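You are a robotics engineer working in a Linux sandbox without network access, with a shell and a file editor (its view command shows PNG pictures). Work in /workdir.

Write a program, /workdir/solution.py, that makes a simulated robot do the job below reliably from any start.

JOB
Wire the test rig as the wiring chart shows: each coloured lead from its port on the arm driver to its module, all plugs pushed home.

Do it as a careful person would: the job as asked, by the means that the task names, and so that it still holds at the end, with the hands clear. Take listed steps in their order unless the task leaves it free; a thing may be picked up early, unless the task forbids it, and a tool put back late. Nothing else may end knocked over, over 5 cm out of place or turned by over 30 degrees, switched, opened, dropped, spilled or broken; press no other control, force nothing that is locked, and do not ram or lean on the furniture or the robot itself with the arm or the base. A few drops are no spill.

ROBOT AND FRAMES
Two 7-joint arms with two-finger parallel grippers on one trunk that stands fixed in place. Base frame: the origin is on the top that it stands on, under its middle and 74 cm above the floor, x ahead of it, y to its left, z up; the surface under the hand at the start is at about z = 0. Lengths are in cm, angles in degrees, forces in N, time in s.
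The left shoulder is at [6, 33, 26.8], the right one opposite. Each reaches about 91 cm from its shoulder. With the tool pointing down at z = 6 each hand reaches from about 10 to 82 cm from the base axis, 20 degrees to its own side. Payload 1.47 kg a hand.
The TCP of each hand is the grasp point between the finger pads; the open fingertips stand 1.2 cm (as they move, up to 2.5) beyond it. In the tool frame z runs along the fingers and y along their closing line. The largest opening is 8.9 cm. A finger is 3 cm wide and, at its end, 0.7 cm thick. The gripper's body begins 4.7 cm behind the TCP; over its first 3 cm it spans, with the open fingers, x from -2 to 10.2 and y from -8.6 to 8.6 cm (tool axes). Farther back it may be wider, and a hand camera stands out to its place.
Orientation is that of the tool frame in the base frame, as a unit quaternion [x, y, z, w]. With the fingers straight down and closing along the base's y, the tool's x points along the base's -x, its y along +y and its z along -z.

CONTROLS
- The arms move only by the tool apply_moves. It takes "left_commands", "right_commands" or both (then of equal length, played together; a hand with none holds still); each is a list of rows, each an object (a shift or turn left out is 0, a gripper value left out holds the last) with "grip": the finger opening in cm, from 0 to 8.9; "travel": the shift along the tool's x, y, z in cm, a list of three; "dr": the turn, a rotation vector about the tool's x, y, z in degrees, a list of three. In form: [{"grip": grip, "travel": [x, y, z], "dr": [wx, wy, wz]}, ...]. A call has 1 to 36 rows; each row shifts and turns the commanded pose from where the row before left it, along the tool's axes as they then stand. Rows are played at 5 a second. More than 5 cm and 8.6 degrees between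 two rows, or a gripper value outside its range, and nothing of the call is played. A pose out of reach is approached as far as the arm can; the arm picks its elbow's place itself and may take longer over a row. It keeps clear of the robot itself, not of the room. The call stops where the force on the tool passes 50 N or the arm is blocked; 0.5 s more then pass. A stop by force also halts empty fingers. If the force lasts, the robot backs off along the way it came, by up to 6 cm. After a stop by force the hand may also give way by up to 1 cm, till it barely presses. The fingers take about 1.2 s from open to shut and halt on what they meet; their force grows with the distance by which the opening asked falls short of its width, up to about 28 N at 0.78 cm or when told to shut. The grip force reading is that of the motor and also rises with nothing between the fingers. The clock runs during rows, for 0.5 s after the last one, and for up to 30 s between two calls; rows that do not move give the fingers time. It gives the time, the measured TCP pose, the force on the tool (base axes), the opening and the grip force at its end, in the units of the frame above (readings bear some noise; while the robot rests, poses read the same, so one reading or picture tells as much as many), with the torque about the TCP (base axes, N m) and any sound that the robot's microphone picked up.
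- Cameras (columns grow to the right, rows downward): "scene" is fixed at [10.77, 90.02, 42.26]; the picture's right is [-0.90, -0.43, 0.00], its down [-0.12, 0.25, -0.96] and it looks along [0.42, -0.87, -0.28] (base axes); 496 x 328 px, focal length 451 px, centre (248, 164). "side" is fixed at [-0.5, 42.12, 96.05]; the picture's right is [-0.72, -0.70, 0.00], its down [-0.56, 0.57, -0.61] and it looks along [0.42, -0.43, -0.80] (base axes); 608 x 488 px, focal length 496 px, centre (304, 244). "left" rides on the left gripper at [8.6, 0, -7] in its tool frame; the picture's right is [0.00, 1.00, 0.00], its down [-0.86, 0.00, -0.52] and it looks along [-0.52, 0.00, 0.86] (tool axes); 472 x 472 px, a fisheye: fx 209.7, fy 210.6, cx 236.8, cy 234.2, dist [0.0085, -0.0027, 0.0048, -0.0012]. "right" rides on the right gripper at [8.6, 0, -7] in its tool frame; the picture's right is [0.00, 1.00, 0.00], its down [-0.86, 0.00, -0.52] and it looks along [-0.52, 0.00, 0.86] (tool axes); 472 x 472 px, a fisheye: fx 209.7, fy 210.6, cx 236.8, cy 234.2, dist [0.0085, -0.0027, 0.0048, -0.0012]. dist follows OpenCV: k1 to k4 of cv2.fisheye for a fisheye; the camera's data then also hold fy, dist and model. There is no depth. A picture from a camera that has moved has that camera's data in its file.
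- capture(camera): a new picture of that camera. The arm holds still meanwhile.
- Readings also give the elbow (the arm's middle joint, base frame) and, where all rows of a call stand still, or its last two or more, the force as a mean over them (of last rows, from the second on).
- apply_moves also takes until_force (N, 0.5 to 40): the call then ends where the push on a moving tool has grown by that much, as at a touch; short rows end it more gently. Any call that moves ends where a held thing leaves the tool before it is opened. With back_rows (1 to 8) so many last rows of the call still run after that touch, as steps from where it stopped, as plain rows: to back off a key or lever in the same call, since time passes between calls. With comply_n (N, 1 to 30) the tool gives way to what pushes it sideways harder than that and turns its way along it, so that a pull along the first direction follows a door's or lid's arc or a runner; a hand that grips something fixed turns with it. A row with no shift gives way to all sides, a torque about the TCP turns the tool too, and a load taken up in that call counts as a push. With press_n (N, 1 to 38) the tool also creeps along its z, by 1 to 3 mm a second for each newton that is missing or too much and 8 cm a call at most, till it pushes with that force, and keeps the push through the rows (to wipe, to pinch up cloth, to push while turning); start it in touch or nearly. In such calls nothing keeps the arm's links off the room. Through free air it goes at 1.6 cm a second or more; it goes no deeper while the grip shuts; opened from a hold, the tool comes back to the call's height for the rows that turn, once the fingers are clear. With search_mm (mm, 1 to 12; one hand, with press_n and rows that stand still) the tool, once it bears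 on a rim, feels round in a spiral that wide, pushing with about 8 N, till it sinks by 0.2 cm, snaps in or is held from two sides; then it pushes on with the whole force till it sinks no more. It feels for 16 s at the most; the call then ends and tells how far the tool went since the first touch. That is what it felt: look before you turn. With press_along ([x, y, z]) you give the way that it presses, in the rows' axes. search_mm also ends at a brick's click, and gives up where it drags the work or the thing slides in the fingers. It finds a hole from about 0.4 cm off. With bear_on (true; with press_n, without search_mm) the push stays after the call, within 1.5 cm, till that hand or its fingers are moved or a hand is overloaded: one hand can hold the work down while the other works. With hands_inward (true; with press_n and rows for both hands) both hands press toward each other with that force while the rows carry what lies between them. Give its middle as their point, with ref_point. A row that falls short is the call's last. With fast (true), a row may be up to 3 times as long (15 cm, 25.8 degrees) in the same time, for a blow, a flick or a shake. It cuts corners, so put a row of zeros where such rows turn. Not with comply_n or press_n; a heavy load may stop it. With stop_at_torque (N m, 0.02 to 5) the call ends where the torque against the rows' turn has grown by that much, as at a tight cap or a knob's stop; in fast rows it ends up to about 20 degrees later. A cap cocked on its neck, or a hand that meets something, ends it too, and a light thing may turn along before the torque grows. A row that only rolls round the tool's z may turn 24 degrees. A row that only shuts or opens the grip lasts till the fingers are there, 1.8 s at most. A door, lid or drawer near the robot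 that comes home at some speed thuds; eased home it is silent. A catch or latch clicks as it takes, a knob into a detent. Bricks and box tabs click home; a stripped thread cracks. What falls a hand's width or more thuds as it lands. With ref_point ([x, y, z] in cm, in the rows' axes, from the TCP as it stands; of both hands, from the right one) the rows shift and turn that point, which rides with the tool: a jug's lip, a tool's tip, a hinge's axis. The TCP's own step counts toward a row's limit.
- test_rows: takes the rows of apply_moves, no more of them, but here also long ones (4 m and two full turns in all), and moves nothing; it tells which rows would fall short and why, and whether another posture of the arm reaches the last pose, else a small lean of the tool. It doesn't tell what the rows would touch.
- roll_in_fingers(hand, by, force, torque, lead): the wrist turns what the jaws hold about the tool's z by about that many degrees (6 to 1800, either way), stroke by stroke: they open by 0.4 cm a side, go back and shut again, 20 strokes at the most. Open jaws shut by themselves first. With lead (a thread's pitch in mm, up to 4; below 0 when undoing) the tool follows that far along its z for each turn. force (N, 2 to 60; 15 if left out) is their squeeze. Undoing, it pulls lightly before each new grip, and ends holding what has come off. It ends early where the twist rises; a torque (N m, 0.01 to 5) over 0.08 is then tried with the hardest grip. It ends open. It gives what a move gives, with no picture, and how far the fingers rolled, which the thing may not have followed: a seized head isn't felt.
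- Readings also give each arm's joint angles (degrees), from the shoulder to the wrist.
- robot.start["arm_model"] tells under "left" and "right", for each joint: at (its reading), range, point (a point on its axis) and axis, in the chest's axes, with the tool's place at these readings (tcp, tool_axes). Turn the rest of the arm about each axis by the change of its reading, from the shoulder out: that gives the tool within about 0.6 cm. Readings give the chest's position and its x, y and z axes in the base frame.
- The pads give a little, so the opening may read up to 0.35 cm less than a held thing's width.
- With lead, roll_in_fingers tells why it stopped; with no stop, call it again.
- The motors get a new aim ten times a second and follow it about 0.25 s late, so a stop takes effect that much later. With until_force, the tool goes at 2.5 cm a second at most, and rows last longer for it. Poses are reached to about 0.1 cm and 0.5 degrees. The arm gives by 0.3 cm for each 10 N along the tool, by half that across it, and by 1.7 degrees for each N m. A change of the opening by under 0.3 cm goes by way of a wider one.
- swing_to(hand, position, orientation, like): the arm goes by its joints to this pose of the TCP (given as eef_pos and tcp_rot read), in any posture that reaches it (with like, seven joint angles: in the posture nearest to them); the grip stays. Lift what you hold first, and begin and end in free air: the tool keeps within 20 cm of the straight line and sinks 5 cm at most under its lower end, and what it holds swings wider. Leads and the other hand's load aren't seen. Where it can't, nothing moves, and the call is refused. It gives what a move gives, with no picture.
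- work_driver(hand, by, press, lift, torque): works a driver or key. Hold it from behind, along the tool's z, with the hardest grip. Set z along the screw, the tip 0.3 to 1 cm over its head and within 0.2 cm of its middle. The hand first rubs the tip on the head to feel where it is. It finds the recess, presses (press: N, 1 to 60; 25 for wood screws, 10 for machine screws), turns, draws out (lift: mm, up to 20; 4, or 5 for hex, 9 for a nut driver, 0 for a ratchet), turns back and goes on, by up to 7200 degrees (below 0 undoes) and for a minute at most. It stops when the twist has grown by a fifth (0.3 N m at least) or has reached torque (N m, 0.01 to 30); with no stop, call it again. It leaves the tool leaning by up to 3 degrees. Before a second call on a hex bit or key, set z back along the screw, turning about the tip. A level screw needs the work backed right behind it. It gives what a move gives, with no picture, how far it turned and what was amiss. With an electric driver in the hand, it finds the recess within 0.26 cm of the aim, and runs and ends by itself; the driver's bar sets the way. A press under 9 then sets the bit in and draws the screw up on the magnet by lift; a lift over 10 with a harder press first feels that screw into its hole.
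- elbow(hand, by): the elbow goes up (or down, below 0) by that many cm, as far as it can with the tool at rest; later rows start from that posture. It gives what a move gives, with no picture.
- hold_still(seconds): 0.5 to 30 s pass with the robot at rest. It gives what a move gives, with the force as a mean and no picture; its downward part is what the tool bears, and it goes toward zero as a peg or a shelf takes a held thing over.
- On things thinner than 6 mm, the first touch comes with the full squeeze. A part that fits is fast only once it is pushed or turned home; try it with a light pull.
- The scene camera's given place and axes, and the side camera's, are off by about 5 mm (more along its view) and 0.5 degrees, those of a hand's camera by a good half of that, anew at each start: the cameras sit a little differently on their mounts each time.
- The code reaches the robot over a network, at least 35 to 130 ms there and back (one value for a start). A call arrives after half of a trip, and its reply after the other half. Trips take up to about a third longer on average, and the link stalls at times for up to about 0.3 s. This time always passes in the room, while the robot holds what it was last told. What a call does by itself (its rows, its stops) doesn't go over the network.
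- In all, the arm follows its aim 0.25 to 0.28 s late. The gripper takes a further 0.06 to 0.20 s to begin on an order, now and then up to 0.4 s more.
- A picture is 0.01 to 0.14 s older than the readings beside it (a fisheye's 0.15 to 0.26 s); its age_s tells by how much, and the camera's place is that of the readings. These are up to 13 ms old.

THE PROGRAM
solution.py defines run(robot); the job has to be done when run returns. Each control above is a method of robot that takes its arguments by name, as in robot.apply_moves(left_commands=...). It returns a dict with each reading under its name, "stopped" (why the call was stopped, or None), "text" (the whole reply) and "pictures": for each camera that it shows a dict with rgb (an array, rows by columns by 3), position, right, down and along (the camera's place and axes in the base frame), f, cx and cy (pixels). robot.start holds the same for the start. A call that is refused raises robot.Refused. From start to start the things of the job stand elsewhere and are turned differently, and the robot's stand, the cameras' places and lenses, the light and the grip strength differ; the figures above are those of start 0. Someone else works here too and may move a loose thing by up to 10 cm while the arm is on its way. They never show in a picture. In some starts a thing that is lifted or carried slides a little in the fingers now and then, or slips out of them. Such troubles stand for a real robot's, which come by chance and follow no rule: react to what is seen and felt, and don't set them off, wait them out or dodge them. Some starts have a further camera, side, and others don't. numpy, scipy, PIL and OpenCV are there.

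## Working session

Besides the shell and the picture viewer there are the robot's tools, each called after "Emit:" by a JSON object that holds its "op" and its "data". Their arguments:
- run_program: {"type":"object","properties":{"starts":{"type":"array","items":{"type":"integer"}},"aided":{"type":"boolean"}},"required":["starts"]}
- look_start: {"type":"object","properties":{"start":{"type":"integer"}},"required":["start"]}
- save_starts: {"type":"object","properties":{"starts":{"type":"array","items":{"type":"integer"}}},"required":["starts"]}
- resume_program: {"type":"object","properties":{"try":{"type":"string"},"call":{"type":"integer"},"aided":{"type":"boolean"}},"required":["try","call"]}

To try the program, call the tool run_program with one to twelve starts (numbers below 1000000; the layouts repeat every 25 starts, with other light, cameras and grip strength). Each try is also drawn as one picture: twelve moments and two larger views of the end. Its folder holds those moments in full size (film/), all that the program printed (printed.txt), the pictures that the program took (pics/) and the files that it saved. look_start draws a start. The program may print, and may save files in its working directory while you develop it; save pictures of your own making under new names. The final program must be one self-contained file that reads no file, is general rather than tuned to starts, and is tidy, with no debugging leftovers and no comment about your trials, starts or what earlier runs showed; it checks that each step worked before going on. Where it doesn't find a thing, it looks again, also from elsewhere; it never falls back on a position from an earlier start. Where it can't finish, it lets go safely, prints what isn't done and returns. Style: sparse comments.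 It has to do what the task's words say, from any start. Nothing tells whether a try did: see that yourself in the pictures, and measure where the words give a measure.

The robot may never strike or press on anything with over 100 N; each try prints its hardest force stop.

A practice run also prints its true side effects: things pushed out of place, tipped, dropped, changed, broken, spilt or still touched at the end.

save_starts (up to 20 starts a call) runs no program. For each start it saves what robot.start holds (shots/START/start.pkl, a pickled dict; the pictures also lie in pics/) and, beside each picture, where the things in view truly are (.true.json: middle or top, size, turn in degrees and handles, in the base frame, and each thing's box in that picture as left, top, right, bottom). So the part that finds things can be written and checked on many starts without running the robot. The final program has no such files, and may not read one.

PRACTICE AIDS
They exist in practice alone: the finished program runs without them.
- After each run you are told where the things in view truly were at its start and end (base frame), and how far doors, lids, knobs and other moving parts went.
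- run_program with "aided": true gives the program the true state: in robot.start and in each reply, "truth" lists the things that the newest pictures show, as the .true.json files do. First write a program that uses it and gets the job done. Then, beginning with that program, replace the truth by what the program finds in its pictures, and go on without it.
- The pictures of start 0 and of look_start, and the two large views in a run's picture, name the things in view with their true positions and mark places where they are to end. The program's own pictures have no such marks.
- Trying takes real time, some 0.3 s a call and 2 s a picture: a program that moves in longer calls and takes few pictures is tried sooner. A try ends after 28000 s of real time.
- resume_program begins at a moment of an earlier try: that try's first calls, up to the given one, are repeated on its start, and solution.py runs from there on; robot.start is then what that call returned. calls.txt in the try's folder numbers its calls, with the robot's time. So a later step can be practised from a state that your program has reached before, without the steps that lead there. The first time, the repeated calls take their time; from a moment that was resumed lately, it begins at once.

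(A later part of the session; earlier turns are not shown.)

```bash
cd /workdir; sed -n 1,420p solution.py
```

```text
"""Wire the test rig: read the chart, then put each lead's plugs into their sockets."""
import itertools
from collections import Counter, defaultdict
from contextlib import suppress
from functools import cached_property, lru_cache
from math import comb, dist

import cv2
import numpy as np
from scipy import ndimage as ndi
from scipy.optimize import least_squares
from scipy.spatial.transform import Rotation as Rot

# Rig frame: origin on the table under the middle of the driver's face, x into the face, y to the left.
SOCKETS = np.array([24.5, 15.5, 6.9, 2.3, -2.3, -6.9, -15.5, -24.5])
PORTS, MODULES = (2, 3, 4, 5), (0, 1, 6, 7)
SOCKET_Z, BOX_TOP, RIG_HALF = 4.0, 7.0, 29.0

# Plug frame: origin in the middle of the body's front face, x along the pin.
BODY, HALF, TAIL, WIRE = 3.0, 0.8, 4.1, 0.2
LENGTH, KNOTS = 38., 61  # the wire between the plugs, and how many points stand for it
HUES = {'red': 0, 'yellow': 50, 'green': 140, 'blue': 220}
UP = np.array([0., 0., 1.])


def wrap(a):
    return (a + 180) % 360 - 180


def turn(yaw, pitch=0., roll=0.):
    """Heading, nose-up pitch and roll as a matrix."""
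    y, p, r = np.radians([yaw, -pitch, roll])
    cy, sy, cp, sp, cr, sr = np.cos(y), np.sin(y), np.cos(p), np.sin(p), np.cos(r), np.sin(r)
    return np.array([[cy * cp, cy * sp * sr - sy * cr, cy * sp * cr + sy * sr],
                     [sy * cp, sy * sp * sr + cy * cr, sy * sp * cr - cy * sr],
                     [-sp, cp * sr, cp * cr]])


class Frame:
    def __init__(self, origin=(0, 0, 0), axes=np.eye(3)):
        self.o, self.A = np.array(origin, float), np.array(axes, float)

    def out(self, p):
        return np.asarray(p, float) @ self.A.T + self.o

    def into(self, p):
        return (np.asarray(p, float) - self.o) @ self.A

    def __mul__(self, other):
        return Frame(self.out(other.o), self.A @ other.A)

    def __add__(self, shift):
        return Frame(self.o + shift, self.A)

    def inv(self):
        return Frame(self.into([0, 0, 0]), self.A.T)

    @property
    def yaw(self):
        return np.degrees(np.arctan2(self.A[1, 0], self.A[0, 0]))

    @property
    def pitch(self):
        return np.degrees(np.arcsin(np.clip(self.A[2, 0], -1, 1)))


def posed(x, y, z, yaw=0., pitch=0.):
    return Frame([x, y, z], turn(yaw, pitch))


def flat(x, y, yaw, z=0.):
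    return posed(x, y, z, yaw)


def grid(xs, ys, z):
    x, y = np.meshgrid(xs, ys, indexing='ij')
    return np.stack([x, y, np.full(x.shape, float(z))], -1)


def peak(m):
    """Row, column (to a fraction of a cell) and height of a map's highest point."""
    i, j = np.unravel_index(np.argmax(m), m.shape)

    def shift(v):
        return 0.5 * (v[0] - v[2]) / min(v[0] - 2 * v[1] + v[2], -1e-9) if len(v) == 3 else 0.
    return i + shift(m[max(i - 1, 0):i + 2, j]), j + shift(m[i, max(j - 1, 0):j + 2]), float(m[i, j])


class View:
    """A hand camera's picture; mount is that camera's error on its mount, shared by all its views."""

    def __init__(self, picture, mount, opening, ground):
        self.rgb = np.ascontiguousarray(picture['rgb'], np.uint8)
        self.gray = cv2.cvtColor(self.rgb, cv2.COLOR_RGB2GRAY).astype(np.float32)
        self.given = ground.inv() * Frame(picture['position'], np.array([picture[k] for k in ('right', 'down', 'along')]).T)
        self.f = np.array([picture['f'], picture.get('fy', picture['f'])])
        self.c = np.array([picture['cx'], picture['cy']])
        self.k = np.array(picture['dist'])
        self.mount, self.opening = mount, opening

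    def pose(self, mount=None):
        e = self.mount if mount is None else mount
        return self.given * Frame(e[:3], Rot.from_rotvec(e[3:], degrees=True).as_matrix())

    def pixel(self, p, pose=None):
        q = (pose or self.pose()).into(p)
        r = np.hypot(q[..., 0], q[..., 1]) + 1e-9
        angle = np.minimum(np.arctan2(r, q[..., 2]), 1.5)
        t, k = angle * angle, self.k
        stretch = 1 + t * (k[0] + t * (k[1] + t * (k[2] + t * k[3])))
        return q[..., :2] * (angle * stretch / r)[..., None] * self.f + self.c

    def sample(self, p, image=None, how=cv2.INTER_LINEAR):
        image = self.gray if image is None else image
        uv = np.resize(self.pixel(p).astype(np.float32), (p.size // 3000 + 1, 1000, 2))
        values = cv2.remap(image, uv, None, how, borderMode=cv2.BORDER_REPLICATE).reshape(-1, *image.shape[2:])
        return values[:p.size // 3].reshape(*p.shape[:-1], *image.shape[2:])

    @cached_property
    def clear(self):
        """Pixels inside the lens's circle that the hand's own parts don't hide."""
        h, w = self.gray.shape
        mask = cv2.circle(np.zeros((h, w), np.uint8), (w // 2, h // 2), w // 2 - 5, 1, -1)
        camera = Frame([-8.6, 0, 7], [[0, 0.856, 0.517], [1, 0, 0], [0, 0.517, -0.856]])
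        gap, tip = self.opening / 2 - 0.4, 1.7 if self.opening > 8 else 2.9
        parts = [((-1.9, 1.9), (gap, gap + 1.6), (-tip, 3)), ((-1.9, 1.9), (gap, gap + 2.6), (2.2 - tip, 3)),
                 ((-2.3, 2.3), (gap, gap + 4), (3.6 - tip, 4.5)), ((-2.3, 2.3), (0, 9), (5 - tip, 5)),
                 ((-2.5, 2.5), (0, 9), (3.9, 9))]
        for part, side in itertools.product(parts, (1, -1)):
            corners = np.array(list(itertools.product(*[np.linspace(*p, 4) for p in part]))) * [1, side, 1]
            cv2.fillConvexPoly(mask, cv2.convexHull(self.pixel(corners, camera).round().astype(np.int32)), 0)
        mask[int(self.pixel([-2.5, 0, 3.9], camera)[1]):] = 0
        return mask

    def shows(self, p):
        u, v = np.moveaxis(np.clip(self.pixel(p).round().astype(int), 0, len(self.clear) - 1), -1, 0)
        return self.clear[v, u] > 0

    @cached_property
    def colours(self):
        """For each lead's colour, the share of each pixel that it covers."""
        rgb = self.rgb.astype(np.float32)
        lit = rgb[(self.clear > 0) & (self.gray > np.median(self.gray[self.clear > 0]))]
        white = np.median(lit, 0)
        rgb = rgb / white
        hue, saturation, _ = cv2.split(cv2.cvtColor(rgb, cv2.COLOR_RGB2HSV))
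        chroma = rgb.max(-1) - rgb.min(-1)
        thin = cv2.morphologyEx(chroma, cv2.MORPH_TOPHAT, np.ones((6, 6), np.uint8))
        vivid = (saturation > 0.28) & (chroma > 0.13) | (thin > np.maximum(0.06, 0.6 * chroma))
        shares = {}
        for name, wanted in HUES.items():
            core = (vivid & (abs(wrap(hue - wanted)) < (12 if name == 'yellow' else 25))).astype(np.uint8)
            near = cv2.dilate(core, np.ones((3, 3), np.uint8)) * (abs(wrap(hue - wanted)) < 45)
            level = cv2.dilate(chroma * core, np.ones((5, 5), np.uint8))
            shares[name] = (near * np.clip((chroma / np.maximum(level, 0.1) - 0.5) * 2 + 0.5, 0, 1)).astype(np.float32)
        return shares


def detail(image, res, blur):
    image = np.log(image + 25)
    return cv2.GaussianBlur(image, (0, 0), blur / res) - cv2.GaussianBlur(image, (0, 0), 1 / res)


def driver_pattern(res):
    """The driver's lid from above, rows along the rig's x and columns along its y, with a margin."""
    fine = 0.025
    xs, ys = np.arange(0, 8.6, fine), np.arange(-11.6, 11.6, fine)
    lid = np.full((len(xs), len(ys)), 120, np.uint8)
    lid[np.ix_(xs < 7.2, abs(ys) < 9.7)] = 40
    words = [('ARM DRIVER', 5.5, 0, 1.25, 10.8)] + [(str(n + 1), 1.15, SOCKETS[s], 1.35, 0.95) for n, s in enumerate(PORTS)]
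    for text, x, y, high, wide in words:
        ink = cv2.putText(np.zeros((90, 600), np.uint8), text, (10, 70), cv2.FONT_HERSHEY_SIMPLEX, 2, 220, 7)
        u, v, w, h = cv2.boundingRect(ink)
        ink = cv2.resize(ink[v:v + h, u:u + w], (round(wide / fine), round(high / fine)))[::-1, ::-1]
        i, j = round((x - high / 2) / fine), round((y - wide / 2 - ys[0]) / fine)
        spot = lid[i:i + ink.shape[0], j:j + ink.shape[1]]
        np.maximum(spot, ink, out=spot)
    lid = detail(lid.astype(np.float32), fine, 0.3)
    step = round(res / fine)
    return np.ascontiguousarray(lid[::step, ::step]), ys[0]


def find_rig(view):
    """Rough pose of the rig from the driver's lid, and the quality of the match."""
    def match(around, yaws, res, reach_x, reach_y):
        pattern, y0 = driver_pattern(res)
        xs, ys = np.arange(-reach_x, reach_x + 8.6, res), np.arange(y0 - reach_y, reach_y - y0, res)
        found = []
        for yaw in yaws:
            frame = around * flat(0, 0, yaw)
            top = detail(view.sample(frame.out(grid(xs, ys, BOX_TOP))), res, 0.25)
            i, j, score = peak(cv2.matchTemplate(top, pattern, cv2.TM_CCOEFF_NORMED))
            found.append((frame * flat(i * res - reach_x, j * res - reach_y, 0), score))
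        return max(found, key=lambda f: f[1])

    eye = view.pose().o
    rough, _ = match(flat(eye[0] + 15, eye[1], 0), np.arange(-36, 37, 3), 0.3, 24, 33)
    return match(rough, np.arange(-3, 3.1, 0.5), 0.1, 1, 1)


def socket_at(s, out=0.):
    return np.array([-out, SOCKETS[s], SOCKET_Z])


def face_patch(view, rig, middle, wide, high, res):
    """The rig's face around a point as seen from straight ahead."""
    u, v = np.meshgrid(np.arange(-wide, wide + res / 2, res), np.arange(-high, high + res / 2, res))
    return view.sample(rig.out(middle + np.stack([0 * u, -u, -v], -1)), how=cv2.INTER_CUBIC)


def spot_socket(view, rig, s, reach):
    """Pixel of an empty socket near where it should be: a bright rim on the driver, a dark dot on a module."""
    res = 0.04
    eye = rig.into(view.pose().o) - socket_at(s)
    if abs(eye[1]) > -1.3 * eye[0] or not view.shows(rig.out(socket_at(s))):
        return None
    r = np.hypot(*np.meshgrid(*[np.arange(-0.64, 0.65, res)] * 2))
    pattern = np.exp(-((r - 0.36) / 0.09) ** 2) if s in PORTS else 1 / (1 + np.exp((0.31 - r) / 0.04))
    patch = face_patch(view, rig, socket_at(s), reach + 0.64, reach + 0.64, res)
    scores = cv2.matchTemplate(patch, pattern.astype(np.float32), cv2.TM_CCOEFF_NORMED)
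    i, j, score = peak(scores)
    off = (np.array([j, i]) - (len(scores) - 1) / 2) * res
    if score < (0.6 if s in PORTS else 0.82) or abs(off).max() > reach - res:
        return None
    return view.pixel(rig.out(socket_at(s) - [0, *off]))


def adjust(rig, views, mount, reach):
    """Fit the rig's pose and the camera's mount error (in place) to the sockets seen; also counts those that agree."""
    seen = [(view, socket_at(s), uv) for view in views for s in range(len(SOCKETS))
            if (uv := spot_socket(view, rig, s, reach)) is not None]
    if len(seen) < 4:
        return rig, 0

    def misses(x):
        return np.array([view.pixel(flat(*x[:3]).out(p), view.pose(x[3:])) - uv for view, p, uv in seen])

    x = np.r_[rig.o[:2], rig.yaw, mount]
    for scale in (2, 0.3):
        x = least_squares(lambda x: np.r_[misses(x).ravel(), x[3:] * 0.4], x, loss='cauchy', f_scale=scale).x
    mount[:] = x[3:]
    return flat(*x[:3]), (np.hypot(*misses(x).T) < 0.7).sum()


def word(patch):
    """Dark lettering cut out of a patch and brought to one size, with its ratio of width to height."""
    ink = np.clip(1 - patch / np.median(patch), 0, 1)
    ink /= max(np.percentile(ink, 97), 0.05)
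    rows = ndi.gaussian_filter1d(ink.mean(1), 1)
    bands, _ = ndi.label(rows > 0.4 * rows[len(rows) // 3:-len(rows) // 3].max())
    middle = bands[len(rows) // 3:-len(rows) // 3]
    ink = ink[bands == np.bincount(middle, middle > 0).argmax()]
    columns = np.flatnonzero(ink.mean(0) > 0.22)
    if len(ink) < 5 or len(columns) < 10:
        return None
    ink = ink[:, columns[0]:columns[-1] + 1]
    picture = cv2.GaussianBlur(cv2.resize(ink, (96, 16), interpolation=cv2.INTER_AREA), (0, 0), 1.6, sigmaY=0.8)
    picture -= picture.mean()
    return picture / np.linalg.norm(picture), ink.shape[1] / len(ink)


def module_name(views, s):
    """The name on a module's front, from the view that shows it best."""
    middle = socket_at(s) + [0, 0, 1.7]
    corners = middle + [[0, y, z] for y in np.linspace(-3, 3, 7) for z in (-0.7, 0.7)]

    def size(view):
        return view.shows(corners).all() * cv2.contourArea(cv2.convexHull(view.pixel(corners).astype(np.float32)))
    best = max(views, key=size)
    return word(face_patch(best, Frame(), middle, 2.96, 0.92, 0.04)) if size(best) > 150 else None


def chart_rows(view):
    """The chart's rows from the top down: the lead's colour and the module's name at the end of its bar."""
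    res = 0.08
    u, v = np.meshgrid(np.arange(34, -34, -res), np.arange(50, 6, -res))
    wall = np.stack([np.full(u.shape, 30.), u, v], -1)
    shown = view.shows(wall)
    bars = []
    for colour in HUES:
        painted = (view.sample(wall, view.colours[colour]) > 0.5) & shown
        count, _, stats, middles = cv2.connectedComponentsWithStats(painted.astype(np.uint8))
        bars.append([(middles[n, 1], stats[n, 0] + stats[n, 2], colour) for n in range(1, count)
                     if stats[n, 2] > max(15, 1.5 * stats[n, 3])][:12])

    def askew(rows):
        gaps = np.diff([r[0] for r in rows])
        return (np.ptp(gaps) + np.ptp([r[1] for r in rows]) + 1) / max(gaps.mean(), 1e-6)
    charts = [rows for rows in map(sorted, itertools.product(*bars)) if askew(rows) < 0.5]
    if not charts:
        return None
    rows = min(charts, key=lambda rows: askew(rows) - rows[0][1] / (rows[-1][0] - rows[0][0]))
    gap = (rows[-1][0] - rows[0][0]) / 3
    gray, found = view.sample(wall, how=cv2.INTER_CUBIC), []
    for row, end, colour in rows:
        box = np.s_[max(round(row - 0.33 * gap), 0):round(row + 0.33 * gap) + 1, round(end + 0.08 * gap):round(end + 2.5 * gap)]
        found.append((colour, word(gray[box]) if gray[box].size and shown[box].mean() > 0.97 else None))
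    return found


def read_chart(view, views):
    """Each colour's port and module socket, or None where the reading isn't sure."""
    rows, names = chart_rows(view), [module_name(views, s) for s in MODULES]
    if rows is None or any(w is None for w in names + [w for _, w in rows]):
        return None
    alike = np.array([[(a[0] * b[0]).sum() - 0.5 * abs(np.log(a[1] / b[1])) for b in names] for _, a in rows])
    second, best = sorted((alike[range(4), p].sum(), p) for p in itertools.permutations(range(4)))[-2:]
    if best[0] - second[0] < 0.2 or alike[range(4), best[1]].min() < 0.3:
        return None
    return {colour: (port, MODULES[m]) for (colour, _), port, m in zip(rows, PORTS, best[1])}


def plug_parts():
    """Corner points of the plug's convex parts: body, strain relief, start of the wire."""
    r = 0.29
    rounds = [np.array(d) / np.linalg.norm(d) for d in itertools.product((0, 1), repeat=3) if any(d)]
    body = [c * ([BODY / 2 - r, HALF - r, HALF - r] + r * d) - [BODY / 2, 0, 0]
            for c in np.array(list(itertools.product((-1, 1), repeat=3))) for d in rounds]
    a = np.linspace(0, 2 * np.pi, 10, endpoint=False)

    def ring(x, radius):
        return np.c_[np.full(len(a), x), radius * np.cos(a), radius * np.sin(a)]
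    return [np.array(body), np.r_[ring(-BODY, 0.49), ring(-TAIL, 0.26)], np.r_[ring(-TAIL, WIRE), ring(-TAIL - 0.8, WIRE)]]


PARTS = plug_parts()


def silhouette(view, eye, plug, pixels, parts=PARTS):
    """How far pixels lie outside the plug's outline, the outline's normal there and its point on the plug."""
    found = []
    for part in parts:
        uv = view.pixel(plug.out(part), eye)
        a = cv2.convexHull(uv.astype(np.float32), returnPoints=False)[:, 0]
        b = np.append(a[1:], a[0])
        edge = uv[b] - uv[a]
        length = np.maximum(np.hypot(*edge.T), 1e-9)
        normal = edge[:, ::-1] * [1, -1] / length[:, None]
        beyond = pixels @ normal.T - (uv[a] * normal).sum(1)
        k = beyond.argmax(1)
        t = np.clip(((pixels - uv[a[k]]) * edge[k]).sum(1) / length[k] ** 2, 0, 1)[:, None]
        found.append(np.column_stack([beyond[np.arange(len(k)), k], normal[k], part[a[k]] * (1 - t) + part[b[k]] * t]))
    found = np.array(found)
    found = found[found[..., 0].argmin(0), np.arange(len(pixels))]
    return found[:, 0], found[:, 1:3], found[:, 3:]


def plug_window(view, colour, plug, margin, held):
    """Usable pixels on and around the plug, with their share of its colour."""
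    uv = view.pixel(plug.out(np.concatenate(PARTS[:2])))
    lo, hi = np.clip([uv.min(0) - margin, uv.max(0) + margin + 1], 0, len(view.gray)).astype(int)
    pixels = grid(np.arange(lo[0], hi[0]), np.arange(lo[1], hi[1]), 0)[..., :2].reshape(-1, 2)
    u, v = pixels.astype(int).T
    usable = silhouette(view, view.pose(), plug, pixels, PARTS[:2])[0] < margin
    whole = usable.sum()
    usable &= sum(view.colours[c][v, u] for c in HUES if c != colour) < 0.3
    if not held:
        usable &= view.clear[v, u] > 0
    if usable.sum() > max(30, 0.55 * whole):
        return view, view.pose(), pixels[usable], view.colours[colour][v, u][usable]


def fit_plug(views, colour, guess, spread, margins=(6, 3), held=False):
    """Fit the plug's silhouette, starting at guess.

    spread: how far x, y, z, yaw, pitch and roll may be expected to differ from it (0: fixed).
    Gives the pose and the overlap of model and picture (0 to 1) in each view that shows the plug.
    """
    scale = np.diag(spread)[np.array(spread) > 0]
    step = np.zeros(len(scale))

    def place(step):
        x = step @ scale
        return guess * flat(-BODY / 2, 0, 0) * Frame(x[:3], turn(*x[3:])) * flat(BODY / 2, 0, 0)

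    def drawn(distance, soft):
        return 1 / (1 + np.exp(np.clip(4 * (distance + 0.18) / soft, -20, 20)))

    for margin in margins:
        windows = [w for v in views if (w := plug_window(v, colour, place(step), margin, held))]
        if not windows:
            return place(step), []
        soft = margin / 2.2
        for _ in range(10):
            plug, nudged = place(step), [place(step + d) for d in np.eye(len(step)) * 0.01]
            normal_matrix, pull = np.eye(len(step)) * 0.25, -0.25 * step
            for view, eye, pixels, seen in windows:
                distance, normal, point = silhouette(view, eye, plug, pixels)
                model = drawn(distance, soft)
                uv = view.pixel(np.array([p.out(point) for p in [plug] + nudged]), eye)
                slope = ((uv[1:] - uv[0]) * normal).sum(-1) * (400 / soft * model * (1 - model))
                weighted = slope / np.hypot(1, (seen - model) / 0.3)
                normal_matrix += weighted @ slope.T
                pull += weighted @ (seen - model)
            change = np.clip(np.linalg.solve(normal_matrix, pull), -1, 1)
            step += change
            if abs(change).max() < 0.012 * margin:
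                break
    plug = place(step)
    models = [(drawn(silhouette(view, eye, plug, pixels)[0], 1.), seen) for view, eye, pixels, seen in windows]
    return plug, [np.minimum(*m).sum() / max(np.maximum(*m).sum(), 1) for m in models]


class Plug:
    def __init__(self, pose, socket=None, quality=1.):
        self.pose, self.socket, self.quality = pose, socket, quality
        self.middle, self.tail = pose.out([[-BODY / 2, 0, 0], [-TAIL, 0, 0]])
        self.top = self.middle[2] + HALF + abs(pose.A[2, 0]) * BODY / 2

    @cached_property
    def balls(self):
        """Centres and radii of balls that fill the plug."""
        body = [(-x, y, 0.5, 0.3) for x in (0.3, 1.1, 1.9, 2.7) for y in (-0.5, 0.5)]
        balls = np.array(body + [(0.65, 0, 0, 0.25), (-3.5, 0, 0, 0.4), (-3.9 if self.socket is None else -4.8, 0, 0, 0.3)])
        return np.c_[self.pose.out(balls[:, :3] * [1, 1, 0]) + np.outer(balls[:, 2], UP), balls[:, 3]]


def span(path):
    return np.linalg.norm(np.diff(path, axis=-2), axis=-1).sum(-1)
```

```bash
cd /workdir; sed -n 420,880p solution.py
```

```text
def distances(path):
    return np.r_[0, np.cumsum(np.linalg.norm(np.diff(path, axis=0), axis=1))]


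def resample(path):
    along = distances(path)
    return np.column_stack([np.interp(np.linspace(0, along[-1], KNOTS), along, x) for x in path.T])


def crossings(a, b):
    """Indices of the segments of path a and of path b that cross as seen from above."""
    def straddles(p, q):
        d = np.diff(p, axis=0)
        side = np.outer(d[:, 0], q[:, 1]) - np.outer(d[:, 1], q[:, 0]) > (d[:, 0] * p[1:, 1] - d[:, 1] * p[1:, 0])[:, None]
        return side[:, 1:] != side[:, :-1]
    return np.nonzero(straddles(a, b) & straddles(b, a).T)


def seamless(view):
    """The view's colour shares in layers, without the grey seams where two colours blend."""
    layers, square = np.dstack(list(view.colours.values())), np.ones((3, 3), np.uint8)
    near = cv2.dilate(layers, square, iterations=2) > 0.5
    seam = cv2.morphologyEx(layers.sum(2), cv2.MORPH_CLOSE, square) - layers.sum(2)
    return layers + near * (seam * (near.sum(2) > 1) / 2)[..., None]


class Bench:
    """The leads before the rig, carved out of several views.

    plugs[colour] holds a lead's two plugs, and wires[colour] points along its wire from the first to the second.
    """
    RES, LOW, SHAPE = np.array([0.25, 0.25, 0.3]), np.array([-42, -44, 0.2]), (168, 353, 24)

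    def __init__(self, views, seated):
        self.views, self.seated = views, seated
        cells = np.indices(self.SHAPE, np.int16).reshape(3, -1).T
        table = self.where(cells[::self.SHAPE[2]])
        least, count = np.ones(len(cells), np.float32), np.zeros(len(cells), np.int16)
        shares = np.zeros((len(cells), len(HUES)), np.float32)
        for view in views:
            blurred = cv2.GaussianBlur(seamless(view), (5, 5), 0.8)
            seen = view.sample(self.where(cells), np.where(view.clear[..., None], blurred, np.float32(99)))
            total = seen @ np.ones(len(HUES), np.float32)
            cells, least, shares, count, seen, total = (a[total > 0.15] for a in (cells, least, shares, count, seen, total))
            shown = total < 1.5
            least, shares, count = np.minimum(least, total), shares + seen * shown[:, None], count + shown
        cells, least, shares, count = (a[count >= 2] for a in (cells, least, shares, count))
        self.plugs, self.wires = {}, {}
        for colour, share in zip(HUES, shares.T):
            own = (share > 0.33 * shares.sum(1)) & (share > 0.7)
            score = np.zeros(self.SHAPE, np.float32)
            score[tuple(cells.T)] = np.where(own, least * np.minimum(share / count + 0.3, 1), 0.02)
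            plugs = self.find_plugs(colour, score > 0.25)
            likely = sum(view.shows(table) & (view.sample(table, view.colours[colour]) < 0.2) for view in views) < 2
            plugs, wire = self.trace(plugs, score, likely.reshape(*self.SHAPE[:2], 1))
            if wire is not None:
                self.plugs[colour] = plugs + [self.plug_at(colour, w) for w in (wire, wire[::-1])[len(plugs):]]
                self.wires[colour] = wire
        self.sort_crossings()

    @property
    def complete(self):
        return sum(plug.quality > 0 for plugs in self.plugs.values() for plug in plugs) == 2 * len(HUES)

    def where(self, cells):
        return self.LOW + cells * self.RES

    def find_plugs(self, colour, filled):
        cells = np.argwhere(filled)
        points = self.where(cells)
        found = []
        for s in range(len(SOCKETS)):
            home = Frame(socket_at(s))
            expected = self.seated.get(s) == colour
            if (abs(home.into(points) - [-BODY / 2, 0, 0]) < [BODY / 2, HALF, HALF]).all(1).sum() > (100 if expected else 200):
                pose, overlap = fit_plug(self.views, colour, home, (0.5, 0, 0, 0, 0, 0))
                if overlap and np.median(overlap) > (0.5 if expected else 0.72):
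                    found.append(Plug(pose, s, np.median(overlap)))
        ball = np.linalg.norm((np.moveaxis(np.indices((5, 5, 3)), 0, -1) - [2, 2, 1]) * self.RES, axis=-1) < 0.62
        names = ndi.label(ndi.binary_erosion(filled, ball, mask=filled), np.ones((3, 3, 3)))[0][tuple(cells.T)]
        blobs = [points[names == n] for n in range(1, names.max(initial=0) + 1)]
        for blob in sorted(blobs, key=lambda b: abs(np.log(len(b) / 200)) + (abs(b[0, 1]) > RIG_HALF + 3)):
            for _ in range(3):
                for plug in found:
                    blob = blob[~(abs(plug.pose.into(blob) - [-2, 0, 0]) < [2.8, 1.2, 1.6]).all(1)]
                if not 12 < len(blob) < 2000 or sum(p.quality > 0.85 or p.socket is not None for p in found) > 1:
                    break
                apart = np.linalg.norm(blob - blob.mean(0), axis=1)
                part = np.linalg.norm(blob - blob[apart.argmax()], axis=1) < (2.6 if apart.max() > 2.2 else 9)
                plug = self.fit_loose(colour, blob[part], points)
                if plug and all(np.linalg.norm(p.middle - plug.middle) > 1.4 for p in found):
                    found.append(plug)
                blob = blob[~part]
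        return sorted(found, key=lambda p: (p.socket is None, abs(p.middle[1]) > RIG_HALF + 5, -p.quality))[:3]

    def fitted(self, colour, guess):
        """The plug near guess; it may be one that its wire holds aslant in a socket."""
        pose, overlap = fit_plug(self.views, colour, guess, (0.5, 0.5, 0.2, 15, 4, 4))
        socket = next((s for s in range(len(SOCKETS)) if (abs(pose.o - socket_at(s)) < [0.8, 0.4, 0.4]).all()), None)
        return Plug(pose, socket, np.median(overlap) if len(overlap) > 1 and Plug(pose).middle[2] > 0.4 else 0.)

    def plug_at(self, colour, wire):
        """The plug at the start of this wire; where none can be made out, a stand-in of quality 0."""
        x, y, _ = wire[0] - wire[4]
        tail = flat(*wire[0, :2], np.degrees(np.arctan2(y, x)), max(wire[0, 2] - 0.3, HALF))
        fits = [self.fitted(colour, tail * flat(TAIL + shift, 0, 0)) for shift in (0, -2, 2, -4)]
        best = max(fits, key=lambda plug: plug.quality)
        return best if best.quality > 0.66 else Plug(tail * flat(TAIL, 0, 0), None, 0.)

    def fit_loose(self, colour, core, points):
        middle = core.mean(0)
        wire = points[abs(np.linalg.norm(points - middle, axis=1) - 3.8) < 0.8] - middle
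        if len(wire) < 5:
            return None
        along = np.linalg.svd((core - middle)[:, :2], full_matrices=False)[2][0]
        yaw = np.degrees(np.arctan2(along[1], along[0])) + 180 * ((wire[:, :2] @ along).mean() > 0)
        best = Plug(Frame(), None, 0.)
        for by in (0, 180, 60, 300, 120, 240):
            guess = flat(*middle[:2], yaw + by, max(HALF, middle[2] - 0.3)) * flat(BODY / 2, 0, 0)
            best = max(best, self.fitted(colour, guess), key=lambda plug: plug.quality)
            if best.quality > 0.86 or by == 180 and not 0.5 < best.quality < 0.8:
                break
        return best if best.quality > 0.72 else None

    def cell(self, points):
        return tuple(np.clip(((points - self.LOW) / self.RES).round().astype(int), 0, np.array(self.SHAPE) - 1).T)

    def follow(self, toll, starts, goal=None):
        """The cheapest smooth way of the wire's length from one of the starts (x, y, z, heading), and its cost."""
        step = 0.99 * LENGTH / (KNOTS - 1)
        bends = (-0.9, -0.5, -0.25, -0.1, 0, 0.1, 0.25, 0.5, 0.9)
        ahead, rise, bend = np.array([*itertools.product([step], (-0.3, 0, 0.3), bends), (0, -0.6, 0), (0, 0, 0), (0, 0.6, 0)]).T
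        effort = np.where(ahead > 0, 5 * rise ** 2 + 50 * bend ** 2, 13)
        states, costs, trail = [np.array(starts)], np.zeros(len(starts)), []
        for left in range(KNOTS - 1)[::-1]:
            x, y, z, heading = states[-1].T[..., None]
            heading = heading + bend
            x, y, z = x + ahead * np.cos(heading), y + ahead * np.sin(heading), np.maximum(z + rise, WIRE)
            new = np.dstack([x, y, z, heading]).reshape(-1, 4)
            costs = (costs[:, None] + effort).ravel() + toll[self.cell(new[:, :3])] + 0.3 * new[:, 2]
            if goal is not None:
                costs += 100 * np.maximum(np.linalg.norm(new[:, :3] - goal, axis=1) - left * step - 1, 0)
            order = np.argsort(costs)[:8000]
            alike = np.floor(new[order] / [0.4, 0.4, 1.2, 0.25]) @ [1e7, 1e4, 400, 1]
            best = order[np.sort(np.unique(alike, return_index=True)[1])[:1000]]
            states.append(new[best])
            costs = costs[best]
            trail.append(best // len(effort))
        picks = itertools.accumulate(trail[::-1], lambda n, before: before[n], initial=0)
        return np.array([s[n] for s, n in zip(states[::-1], picks)])[::-1], costs[0]

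    def trace(self, plugs, score, likely):
        """Those plugs that a wire joins, and points along it from the first one's tail on."""
        near, beside = ndi.maximum_filter1d(score, 5), ndi.maximum_filter(score, (7, 7, 3)) > 0.3
        toll = np.select([near > 0.1, likely, near > 0, beside], [1 / (near + 0.1) ** 2, 14, 30, 40], 100)
        for plug in plugs:
            toll[self.cell(plug.pose.out(np.mgrid[-2.4:0.5:0.15, -1.2:1.2:0.15, -2:1.6:0.15].reshape(3, -1).T))] = 100
        for count in (2, 1, 0):
            least, best = 2000, None
            for ends in itertools.permutations(plugs, count):
                start = (*ends[0].tail, np.radians(ends[0].pose.yaw + 180)) if ends else self.wire_end(toll, score)
                way, cost = self.follow(toll, [start], ends[1].tail if count == 2 else None)
                if cost < least and span(way[:, :3]) > 8:
                    least, best = cost, (list(ends), self.levelled(way[:, :3], ends, score))
                if least < 500:
                    break
            if best:
                return best
        return [], None

    def wire_end(self, toll, score):
        """Where the colour's longest streak ends, and the heading back along it."""
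        before_rig = abs(self.LOW[1] + self.RES[1] * np.arange(self.SHAPE[1])) < RIG_HALF
        ridge = ndi.uniform_filter(score.max(2), 9) * score.max(2) * before_rig
        i, j = np.unravel_index(np.argmax(ridge), ridge.shape)
        way, _ = self.follow(toll, [(*self.where([i, j, score[i, j].argmax()]), a) for a in np.arange(0, 6.3, 0.2)])
        return way[np.argmax(np.cumsum(8 - toll[self.cell(way[:, :3])]))] + [0, 0, 0, np.pi]

    def levelled(self, points, plugs, score):
        """The points at the height where the colour lies, from tail to tail."""
        levels = self.LOW[2] + self.RES[2] * np.arange(self.SHAPE[2])
        columns = np.max([score[self.cell(points + [x, y, 0])[:2]] for x in (-0.13, 0.13) for y in (-0.13, 0.13)], 0)
        weights = columns ** 4 * (abs(levels - points[:, 2:]) < 1.6)
        sure = weights.max(1) > 0.008
        points[sure, 2] = weights[sure] @ levels / weights[sure].sum(1)
        for k, plug in zip((0, -1), plugs):
            points[k] = plug.tail
        sure[[0, -1]] = True
        points[:, 2] = ndi.median_filter(np.interp(range(KNOTS), np.flatnonzero(sure), points[sure, 2]), 3, mode='nearest')
        return resample(points)

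    def sort_crossings(self):
        """Where two wires cross at about one height, the one whose colour shows there lies on top."""
        for pair in itertools.combinations(self.wires, 2):
            wires = [self.wires[c] for c in pair]
            for knots in zip(*crossings(*wires)):
                near = [w[max(k - 1, 0):k + 3] for w, k in zip(wires, knots)]
                if abs(near[0][:, 2].mean() - near[1][:, 2].mean()) < 0.7:
                    lines = [resample(n) for n in near]
                    shown = [sum(v.sample(line, v.colours[c]).min() for v in self.views if v.shows(line).all())
                             for c, line in zip(pair, lines)]
                    upper, lower = near if shown[0] > shown[1] else near[::-1]
                    lower[:, 2] = max(WIRE, min(lower[:, 2].mean(), upper[:, 2].mean() - 2 * WIRE))
                    upper[:, 2] = np.maximum(upper[:, 2], lower[0, 2] + 2 * WIRE)


FLIP = np.diag([-1., 1., -1.])
TIPS = 2.47  # how far the nearly shut fingertips stand beyond the TCP
WIDE, OVER = 8.9, 12.  # the largest opening, and the height of the empty hand's way
ELBOW_UP, ELBOW_OUT = [30, -17, 0, 128, 0, 70, -148], [-20, 30, 70, 145, -35, 45, -160]


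class Hand:
    """One arm. Its frame is the TCP's, but with z up the fingers and the camera behind; poses are given in ground."""

    def __init__(self, robot, name):
        self.robot, self.name = robot, name
        self.side = 1 if name == 'left' else -1
        self.shoulder = np.array([6, 33 * self.side, 26.8])
        self.ground, self.mount = Frame(), np.zeros(6)
        self.sounds = []
        self.read(robot.start)

    def read(self, reply):
        axes = Rot.from_quat(reply[self.name + '_tcp_rot']).as_matrix() @ FLIP
        self.frame = self.ground.inv() * Frame(reply[self.name + '_eef_pos'], axes)
        self.width, self.joints = reply[self.name + '_width'], reply[self.name + '_joint angles']
        self.sounds += [line for line in reply['text'].splitlines() if line.startswith('heard')]
        self.force = np.array(reply[self.name + '_contact_force']) @ self.ground.A
        self.stopped = reply['stopped']

    def heard(self, sound):
        """How many such sounds there were since the last time of asking."""
        count = len(self.sounds)
        self.sounds = [line for line in self.sounds if sound not in line]
        return count - len(self.sounds)

    def wrist(self, frame):
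        """The wrist's distance from the shoulder, and the yaw counted on from where the last joint's range begins."""
        wrist = (self.ground * frame).out([0, 0, 25]) - self.shoulder
        heading = np.degrees(np.arctan2(wrist[1], wrist[0])) - self.ground.yaw
        twist = wrap((frame.yaw - heading) * self.side - 135) + 135
        return np.linalg.norm(wrist), twist, heading + twist * self.side

    def reaches(self, frame):
        distance, twist, _ = self.wrist(frame)
        return (20.7 if twist > 4 else 25.5) < distance < 69.5 and -36 < twist < 300

    def rows(self, frames, step):
        rows, frame = [], self.frame
        for goal in frames:
            last = np.array([*frame.o, frame.yaw, frame.pitch])
            change = np.array([*(goal.o - frame.o), wrap(goal.yaw - frame.yaw), goal.pitch - frame.pitch])
            n = int(np.ceil(max(np.linalg.norm(change[:3]) / step, np.hypot(*change[3:]) / 7, 1e-6)))
            for k in range(1, n + 1):
                to = posed(*(last + change * k / n))
                d = frame.inv() * to
                rows.append({'travel': (FLIP @ d.o).tolist(),
                             'dr': (FLIP @ Rot.from_matrix(d.A).as_rotvec(degrees=True)).tolist()})
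                frame = to
        return rows

    def play(self, rows, **options):
        """An elbow that is swung aside near the shoulder is raised on the way, or the first joint would run to its end."""
        while rows:
            cramped = self.joints[1] < -10 and self.joints[2] < -45 and 'press_n' not in options
            now, rows = (rows[:4], rows[4:]) if cramped else (rows[:24], rows[24:])
            self.read(self.robot.apply_moves(**{self.name + '_commands': now}, **options))
            if self.stopped:
                break
            if cramped and rows:
                self.raise_elbow()

    def raise_elbow(self):
        self.read(self.robot.elbow(hand=self.name, by=20))

    def bend_wrist(self):
        """The arm presses jerkily when its wrist is nearly straight; a lower elbow bends it."""
        if abs(self.joints[5]) < 15:
            self.read(self.robot.elbow(hand=self.name, by=-4))

    def near(self, frame, within):
        turned = Rot.from_matrix(frame.A.T @ self.frame.A).magnitude()
        return np.linalg.norm(frame.o - self.frame.o) < within and np.degrees(turned) < 0.7 + 4 * within

    def move(self, *frames, step=4.5, grip=None, within=0.6, **options):
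        """Go through the frames; tells whether the hand got to the last one."""
        rows = self.rows(frames, step)
        if grip is not None:
            rows[0]['grip'] = grip
        self.play(rows, **options)
        for _ in range(2):
            if not self.stopped and not self.near(frames[-1], within):
                if abs(self.joints[2]) > 45 and not self.near(frames[-1], 0.6):
                    self.raise_elbow()
                self.play(self.rows(frames[-1:], step), **options)
        return not self.stopped and self.near(frames[-1], max(within, 0.3))

    def at_height(self, z):
        return self.frame + max(z - self.frame.o[2], 0) * UP

    def travel(self, goal, height=0., **options):
        """Take the empty hand to goal by way of the given height, turning the way that the wrist allows."""
        height = max(height, goal.o[2], self.frame.o[2])
        wound = self.side * (self.joints[6] + 160)
        yaw = (wound + wrap(self.frame.yaw - wound) + self.wrist(goal)[2]) / 2
        midway = posed(*(self.frame.o + goal.o)[:2] / 2, height, yaw, (self.frame.pitch + goal.pitch) / 2)
        return self.move(self.at_height(height), midway, goal + (height - goal.o[2]) * UP, goal, **options)

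    def swing(self, goal, posture):
        """Go high above goal by the joints, into about that posture."""
        self.move(self.at_height(24))
        goal = self.ground * goal + (25 - goal.o[2]) * UP
        try:
            self.read(self.robot.swing_to(hand=self.name, position=goal.o.tolist(), like=posture,
                                          orientation=Rot.from_matrix(goal.A @ FLIP).as_quat().tolist()))
        except self.robot.Refused:
            self.raise_elbow()

    def straighten(self):
        """Regain the elbow-up posture, which the arm leaves where its last joint is at an end, and unwind that joint."""
        if abs(self.joints[2]) > 35 or self.joints[6] > 100:
            self.swing(self.ground.inv() * flat(38, 12 * self.side, 0), ELBOW_UP)

    def hover(self, goal, opening):
        """Travel to a place over the work; the elbow goes out where the last joint can't turn far enough."""
        if self.wrist(goal)[1] < 4:
            self.swing(goal, ELBOW_OUT)
        else:
            self.straighten()
        return self.travel(goal, OVER, grip=opening)

    def grip(self, opening):
        self.play([{'grip': opening}])

    def look(self):
        self.read(self.robot.hold_still(seconds=0.5))
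        return View(self.robot.capture(camera=self.name)['pictures'][self.name], self.mount, self.width, self.ground)


JAWS, PINCH = 2.4, 1.5  # openings to go round a plug, and round a wire or a pin
TRUNK = 8.  # the room kept round the middle of the robot


def finger_thickness(h):
    return np.interp(h, [-TIPS, 1.2, 1.7, 3, 3.8, 4.3, 4.5], [0.75, 0.9, 1.3, 2.6, 4, 4.9, 5.7])


def gripper_outline():
    h = np.arange(-TIPS, 9, 0.4)
    x, y = np.interp(h, [1.2, 1.7, 3, 4.2, 4.3], [1.5, 1.3, 0.9, 0.7, 2]), finger_thickness(h) + 1.4
    camera = list(itertools.product((-7, -11.5), (-3, 3), (4.7,)))
    return np.concatenate([np.c_[i * x, j * y, h] for i in (1, -1) for j in (1, -1)] + [camera])


OUTLINE = gripper_outline()


def rig_gap(points):
    """Least distance of the points from the rig: its base plate, its boxes and what stands on the modules."""
    x, y, z = points[:, 0], abs(points[:, 1]), points[:, 2]
    solids = [np.maximum(-0.3 - x, z - 1.2), np.maximum(-x, z - BOX_TOP), np.max([1 - x, z - 12.5, 11.5 - y], 0)]
    return np.maximum(np.min(solids, 0), y - RIG_HALF - 1).min()


def finger_gap(frame, opening, balls):
    """Least distance of the balls from the room that the fingers sweep as they come down and shut."""
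    x, y, h = frame.into(balls[:, :3]).T
    return (np.max([abs(x) - 1.5, abs(y) - opening / 2 - finger_thickness(h), -TIPS - h], 0) - balls[:, 3]).min(initial=9)


def feasible(hand, frame):
    outline = frame.out(OUTLINE)
    return hand.reaches(frame) and rig_gap(outline) > 0.2 and np.hypot(*hand.ground.out(outline)[:, :2].T).min() > TRUNK


def way_in(hand, frame, opening, top, balls):
    """The frames for the fingers to pass on their way down to frame; None if there is no room.

    Where wires cover the place, the fingers come down beside it, shut, and brush them off just above top.
    """
    plugs = balls[balls[:, 3] > WIRE]
    if not feasible(hand, frame) or finger_gap(frame, opening, plugs) < 0:
        return None
    if finger_gap(frame, opening, balls) > 0.05:
        return []
    above, ahead = frame + (top + 0.12 - frame.out(OUTLINE)[:, 2].min()) * UP, turn(frame.yaw)
    starts = [(np.hypot(x, y) + 0.3 * x, above + ahead @ [x, y, 0]) for x in range(-4, 5) for y in np.arange(-4, 4.5, 0.5)]
    starts = [(cost - 6 * min(gap, 0.7), start) for cost, start in starts if (gap := finger_gap(start, 0, balls)) > 0.25]
    for _, start in sorted(starts, key=lambda option: option[0]):
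        if feasible(hand, start) and finger_gap(start + (above.o - start.o) / 2, 0, plugs) > 0.2:
            return [start, above]
    return None


# How far behind the plug's front the fingers take it, their lean to its tail, their tips' height over its axis,
# and whether the hand faces backwards.
GRASPS = [(1.95, 0, -0.3, 0), (2.4, 0, -0.3, 0), (2.4, 15, -0.22, 0), (2.9, 0, -0.3, 0), (2.9, 15, -0.22, 0),
          (1.95, 0, 0.05, 0), (2.4, 15, 0.15, 0), (1.95, 25, 0.03, 1), (1.7, -15, -0.22, 0), (1.95, 0, -0.3, 1)]
# These only serve to take a plug elsewhere; for its pin, the fingers come down ahead of it.
PIN_GRASPS = [(-2.3, 0, -0.5, 0), (-2.3, 0, -0.5, 1), (-2.3, -15, -0.3, 0)]
FRONT_GRASPS = [(0.5, 0, -0.3, 0), (-0.6, 0, -0.3, 0), (-0.6, 0, -0.3, 1)] + PIN_GRASPS


def grasp_frame(plug, grasp):
    back, lean, rise, backwards = grasp
    return posed(*plug.out([-back, 0, 0]) + rise * UP, plug.yaw, lean) * posed(0, 0, TIPS, 180 * backwards)


def opening_for(grasp):
    return PINCH if grasp in PIN_GRASPS else JAWS


def ways_in(hand, plug, grasps, balls):
    """Those grasps that have room at the plug, each with its way in."""
    ways = {g: way_in(hand, grasp_frame(plug.pose, g), opening_for(g), plug.top, balls) for g in grasps if plug.quality}
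    return {g: way for g, way in ways.items() if way is not None}


def awkwardness(hand, plug):
    """The cost, in moves, of the trouble that the rig and the arm's reach give in taking this plug."""
    for n, cost in ((0, 0), (4, 0.3), (7, 1), (8, 1)):
        if plug.quality and feasible(hand, grasp_frame(plug.pose, GRASPS[n])):
            return cost + max(abs(plug.pose.yaw) - 40, 0) / 60
    return TUG


BRUSH, TUG = 2.2, 4.5  # the cost, in moves, of having to brush wires off a plug, and to get it free in another way
SPOTS = [(x, side * y) for x in (-5, -9, -15, -19.5) for y in (2.5, 7, 11, 15.5, 20, 24.5, 29) for side in (1, -1)
         if x < -5 or y > 7]
BEZIER = np.array([[comb(5, k) * t ** k * (1 - t) ** (5 - k) for k in range(6)] for t in np.linspace(0, 1, 30)])
ALONG = np.linspace(0, LENGTH, KNOTS)


def unit(v):
    return v / (np.linalg.norm(v) + 1e-9)


def drape(a, b):
    """The likely course of the wire between two plugs."""
    back_a, back_b = -a.pose.A[:, 0], -b.pose.A[:, 0]
    middle, across = (a.tail + b.tail) / 2, 8 * unit(b.tail - a.tail)
    taut = BEZIER @ [a.tail, a.tail + 5 * back_a, middle - across, middle + across, b.tail + 5 * back_b, b.tail]
    bulge = np.outer(BEZIER[:, 2] + BEZIER[:, 3], unit(back_a + back_b))
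    depths = np.arange(0, 32, 4.)
    wire = resample(taut + bulge * np.interp(LENGTH, span(taut + depths[:, None, None] * bulge), depths))
    falls = [p.tail[2] - (0.1 if p.socket is None else 0.21) * s for p, s in ((a, ALONG), (b, ALONG[::-1]))]
    wire[:, 2] = np.maximum(np.max(falls, 0), WIRE)
    return wire


@lru_cache(None)
def placed(x, y=None, yaw=0):
    """A foreseen plug: in the socket x, or lying at x, y."""
    return Plug(Frame(socket_at(x)), x) if y is None else Plug(flat(x, y, yaw, HALF))


def relaxed(plug, other):
    """A loose plug turns till its wire leaves it about as a free bow would."""
```

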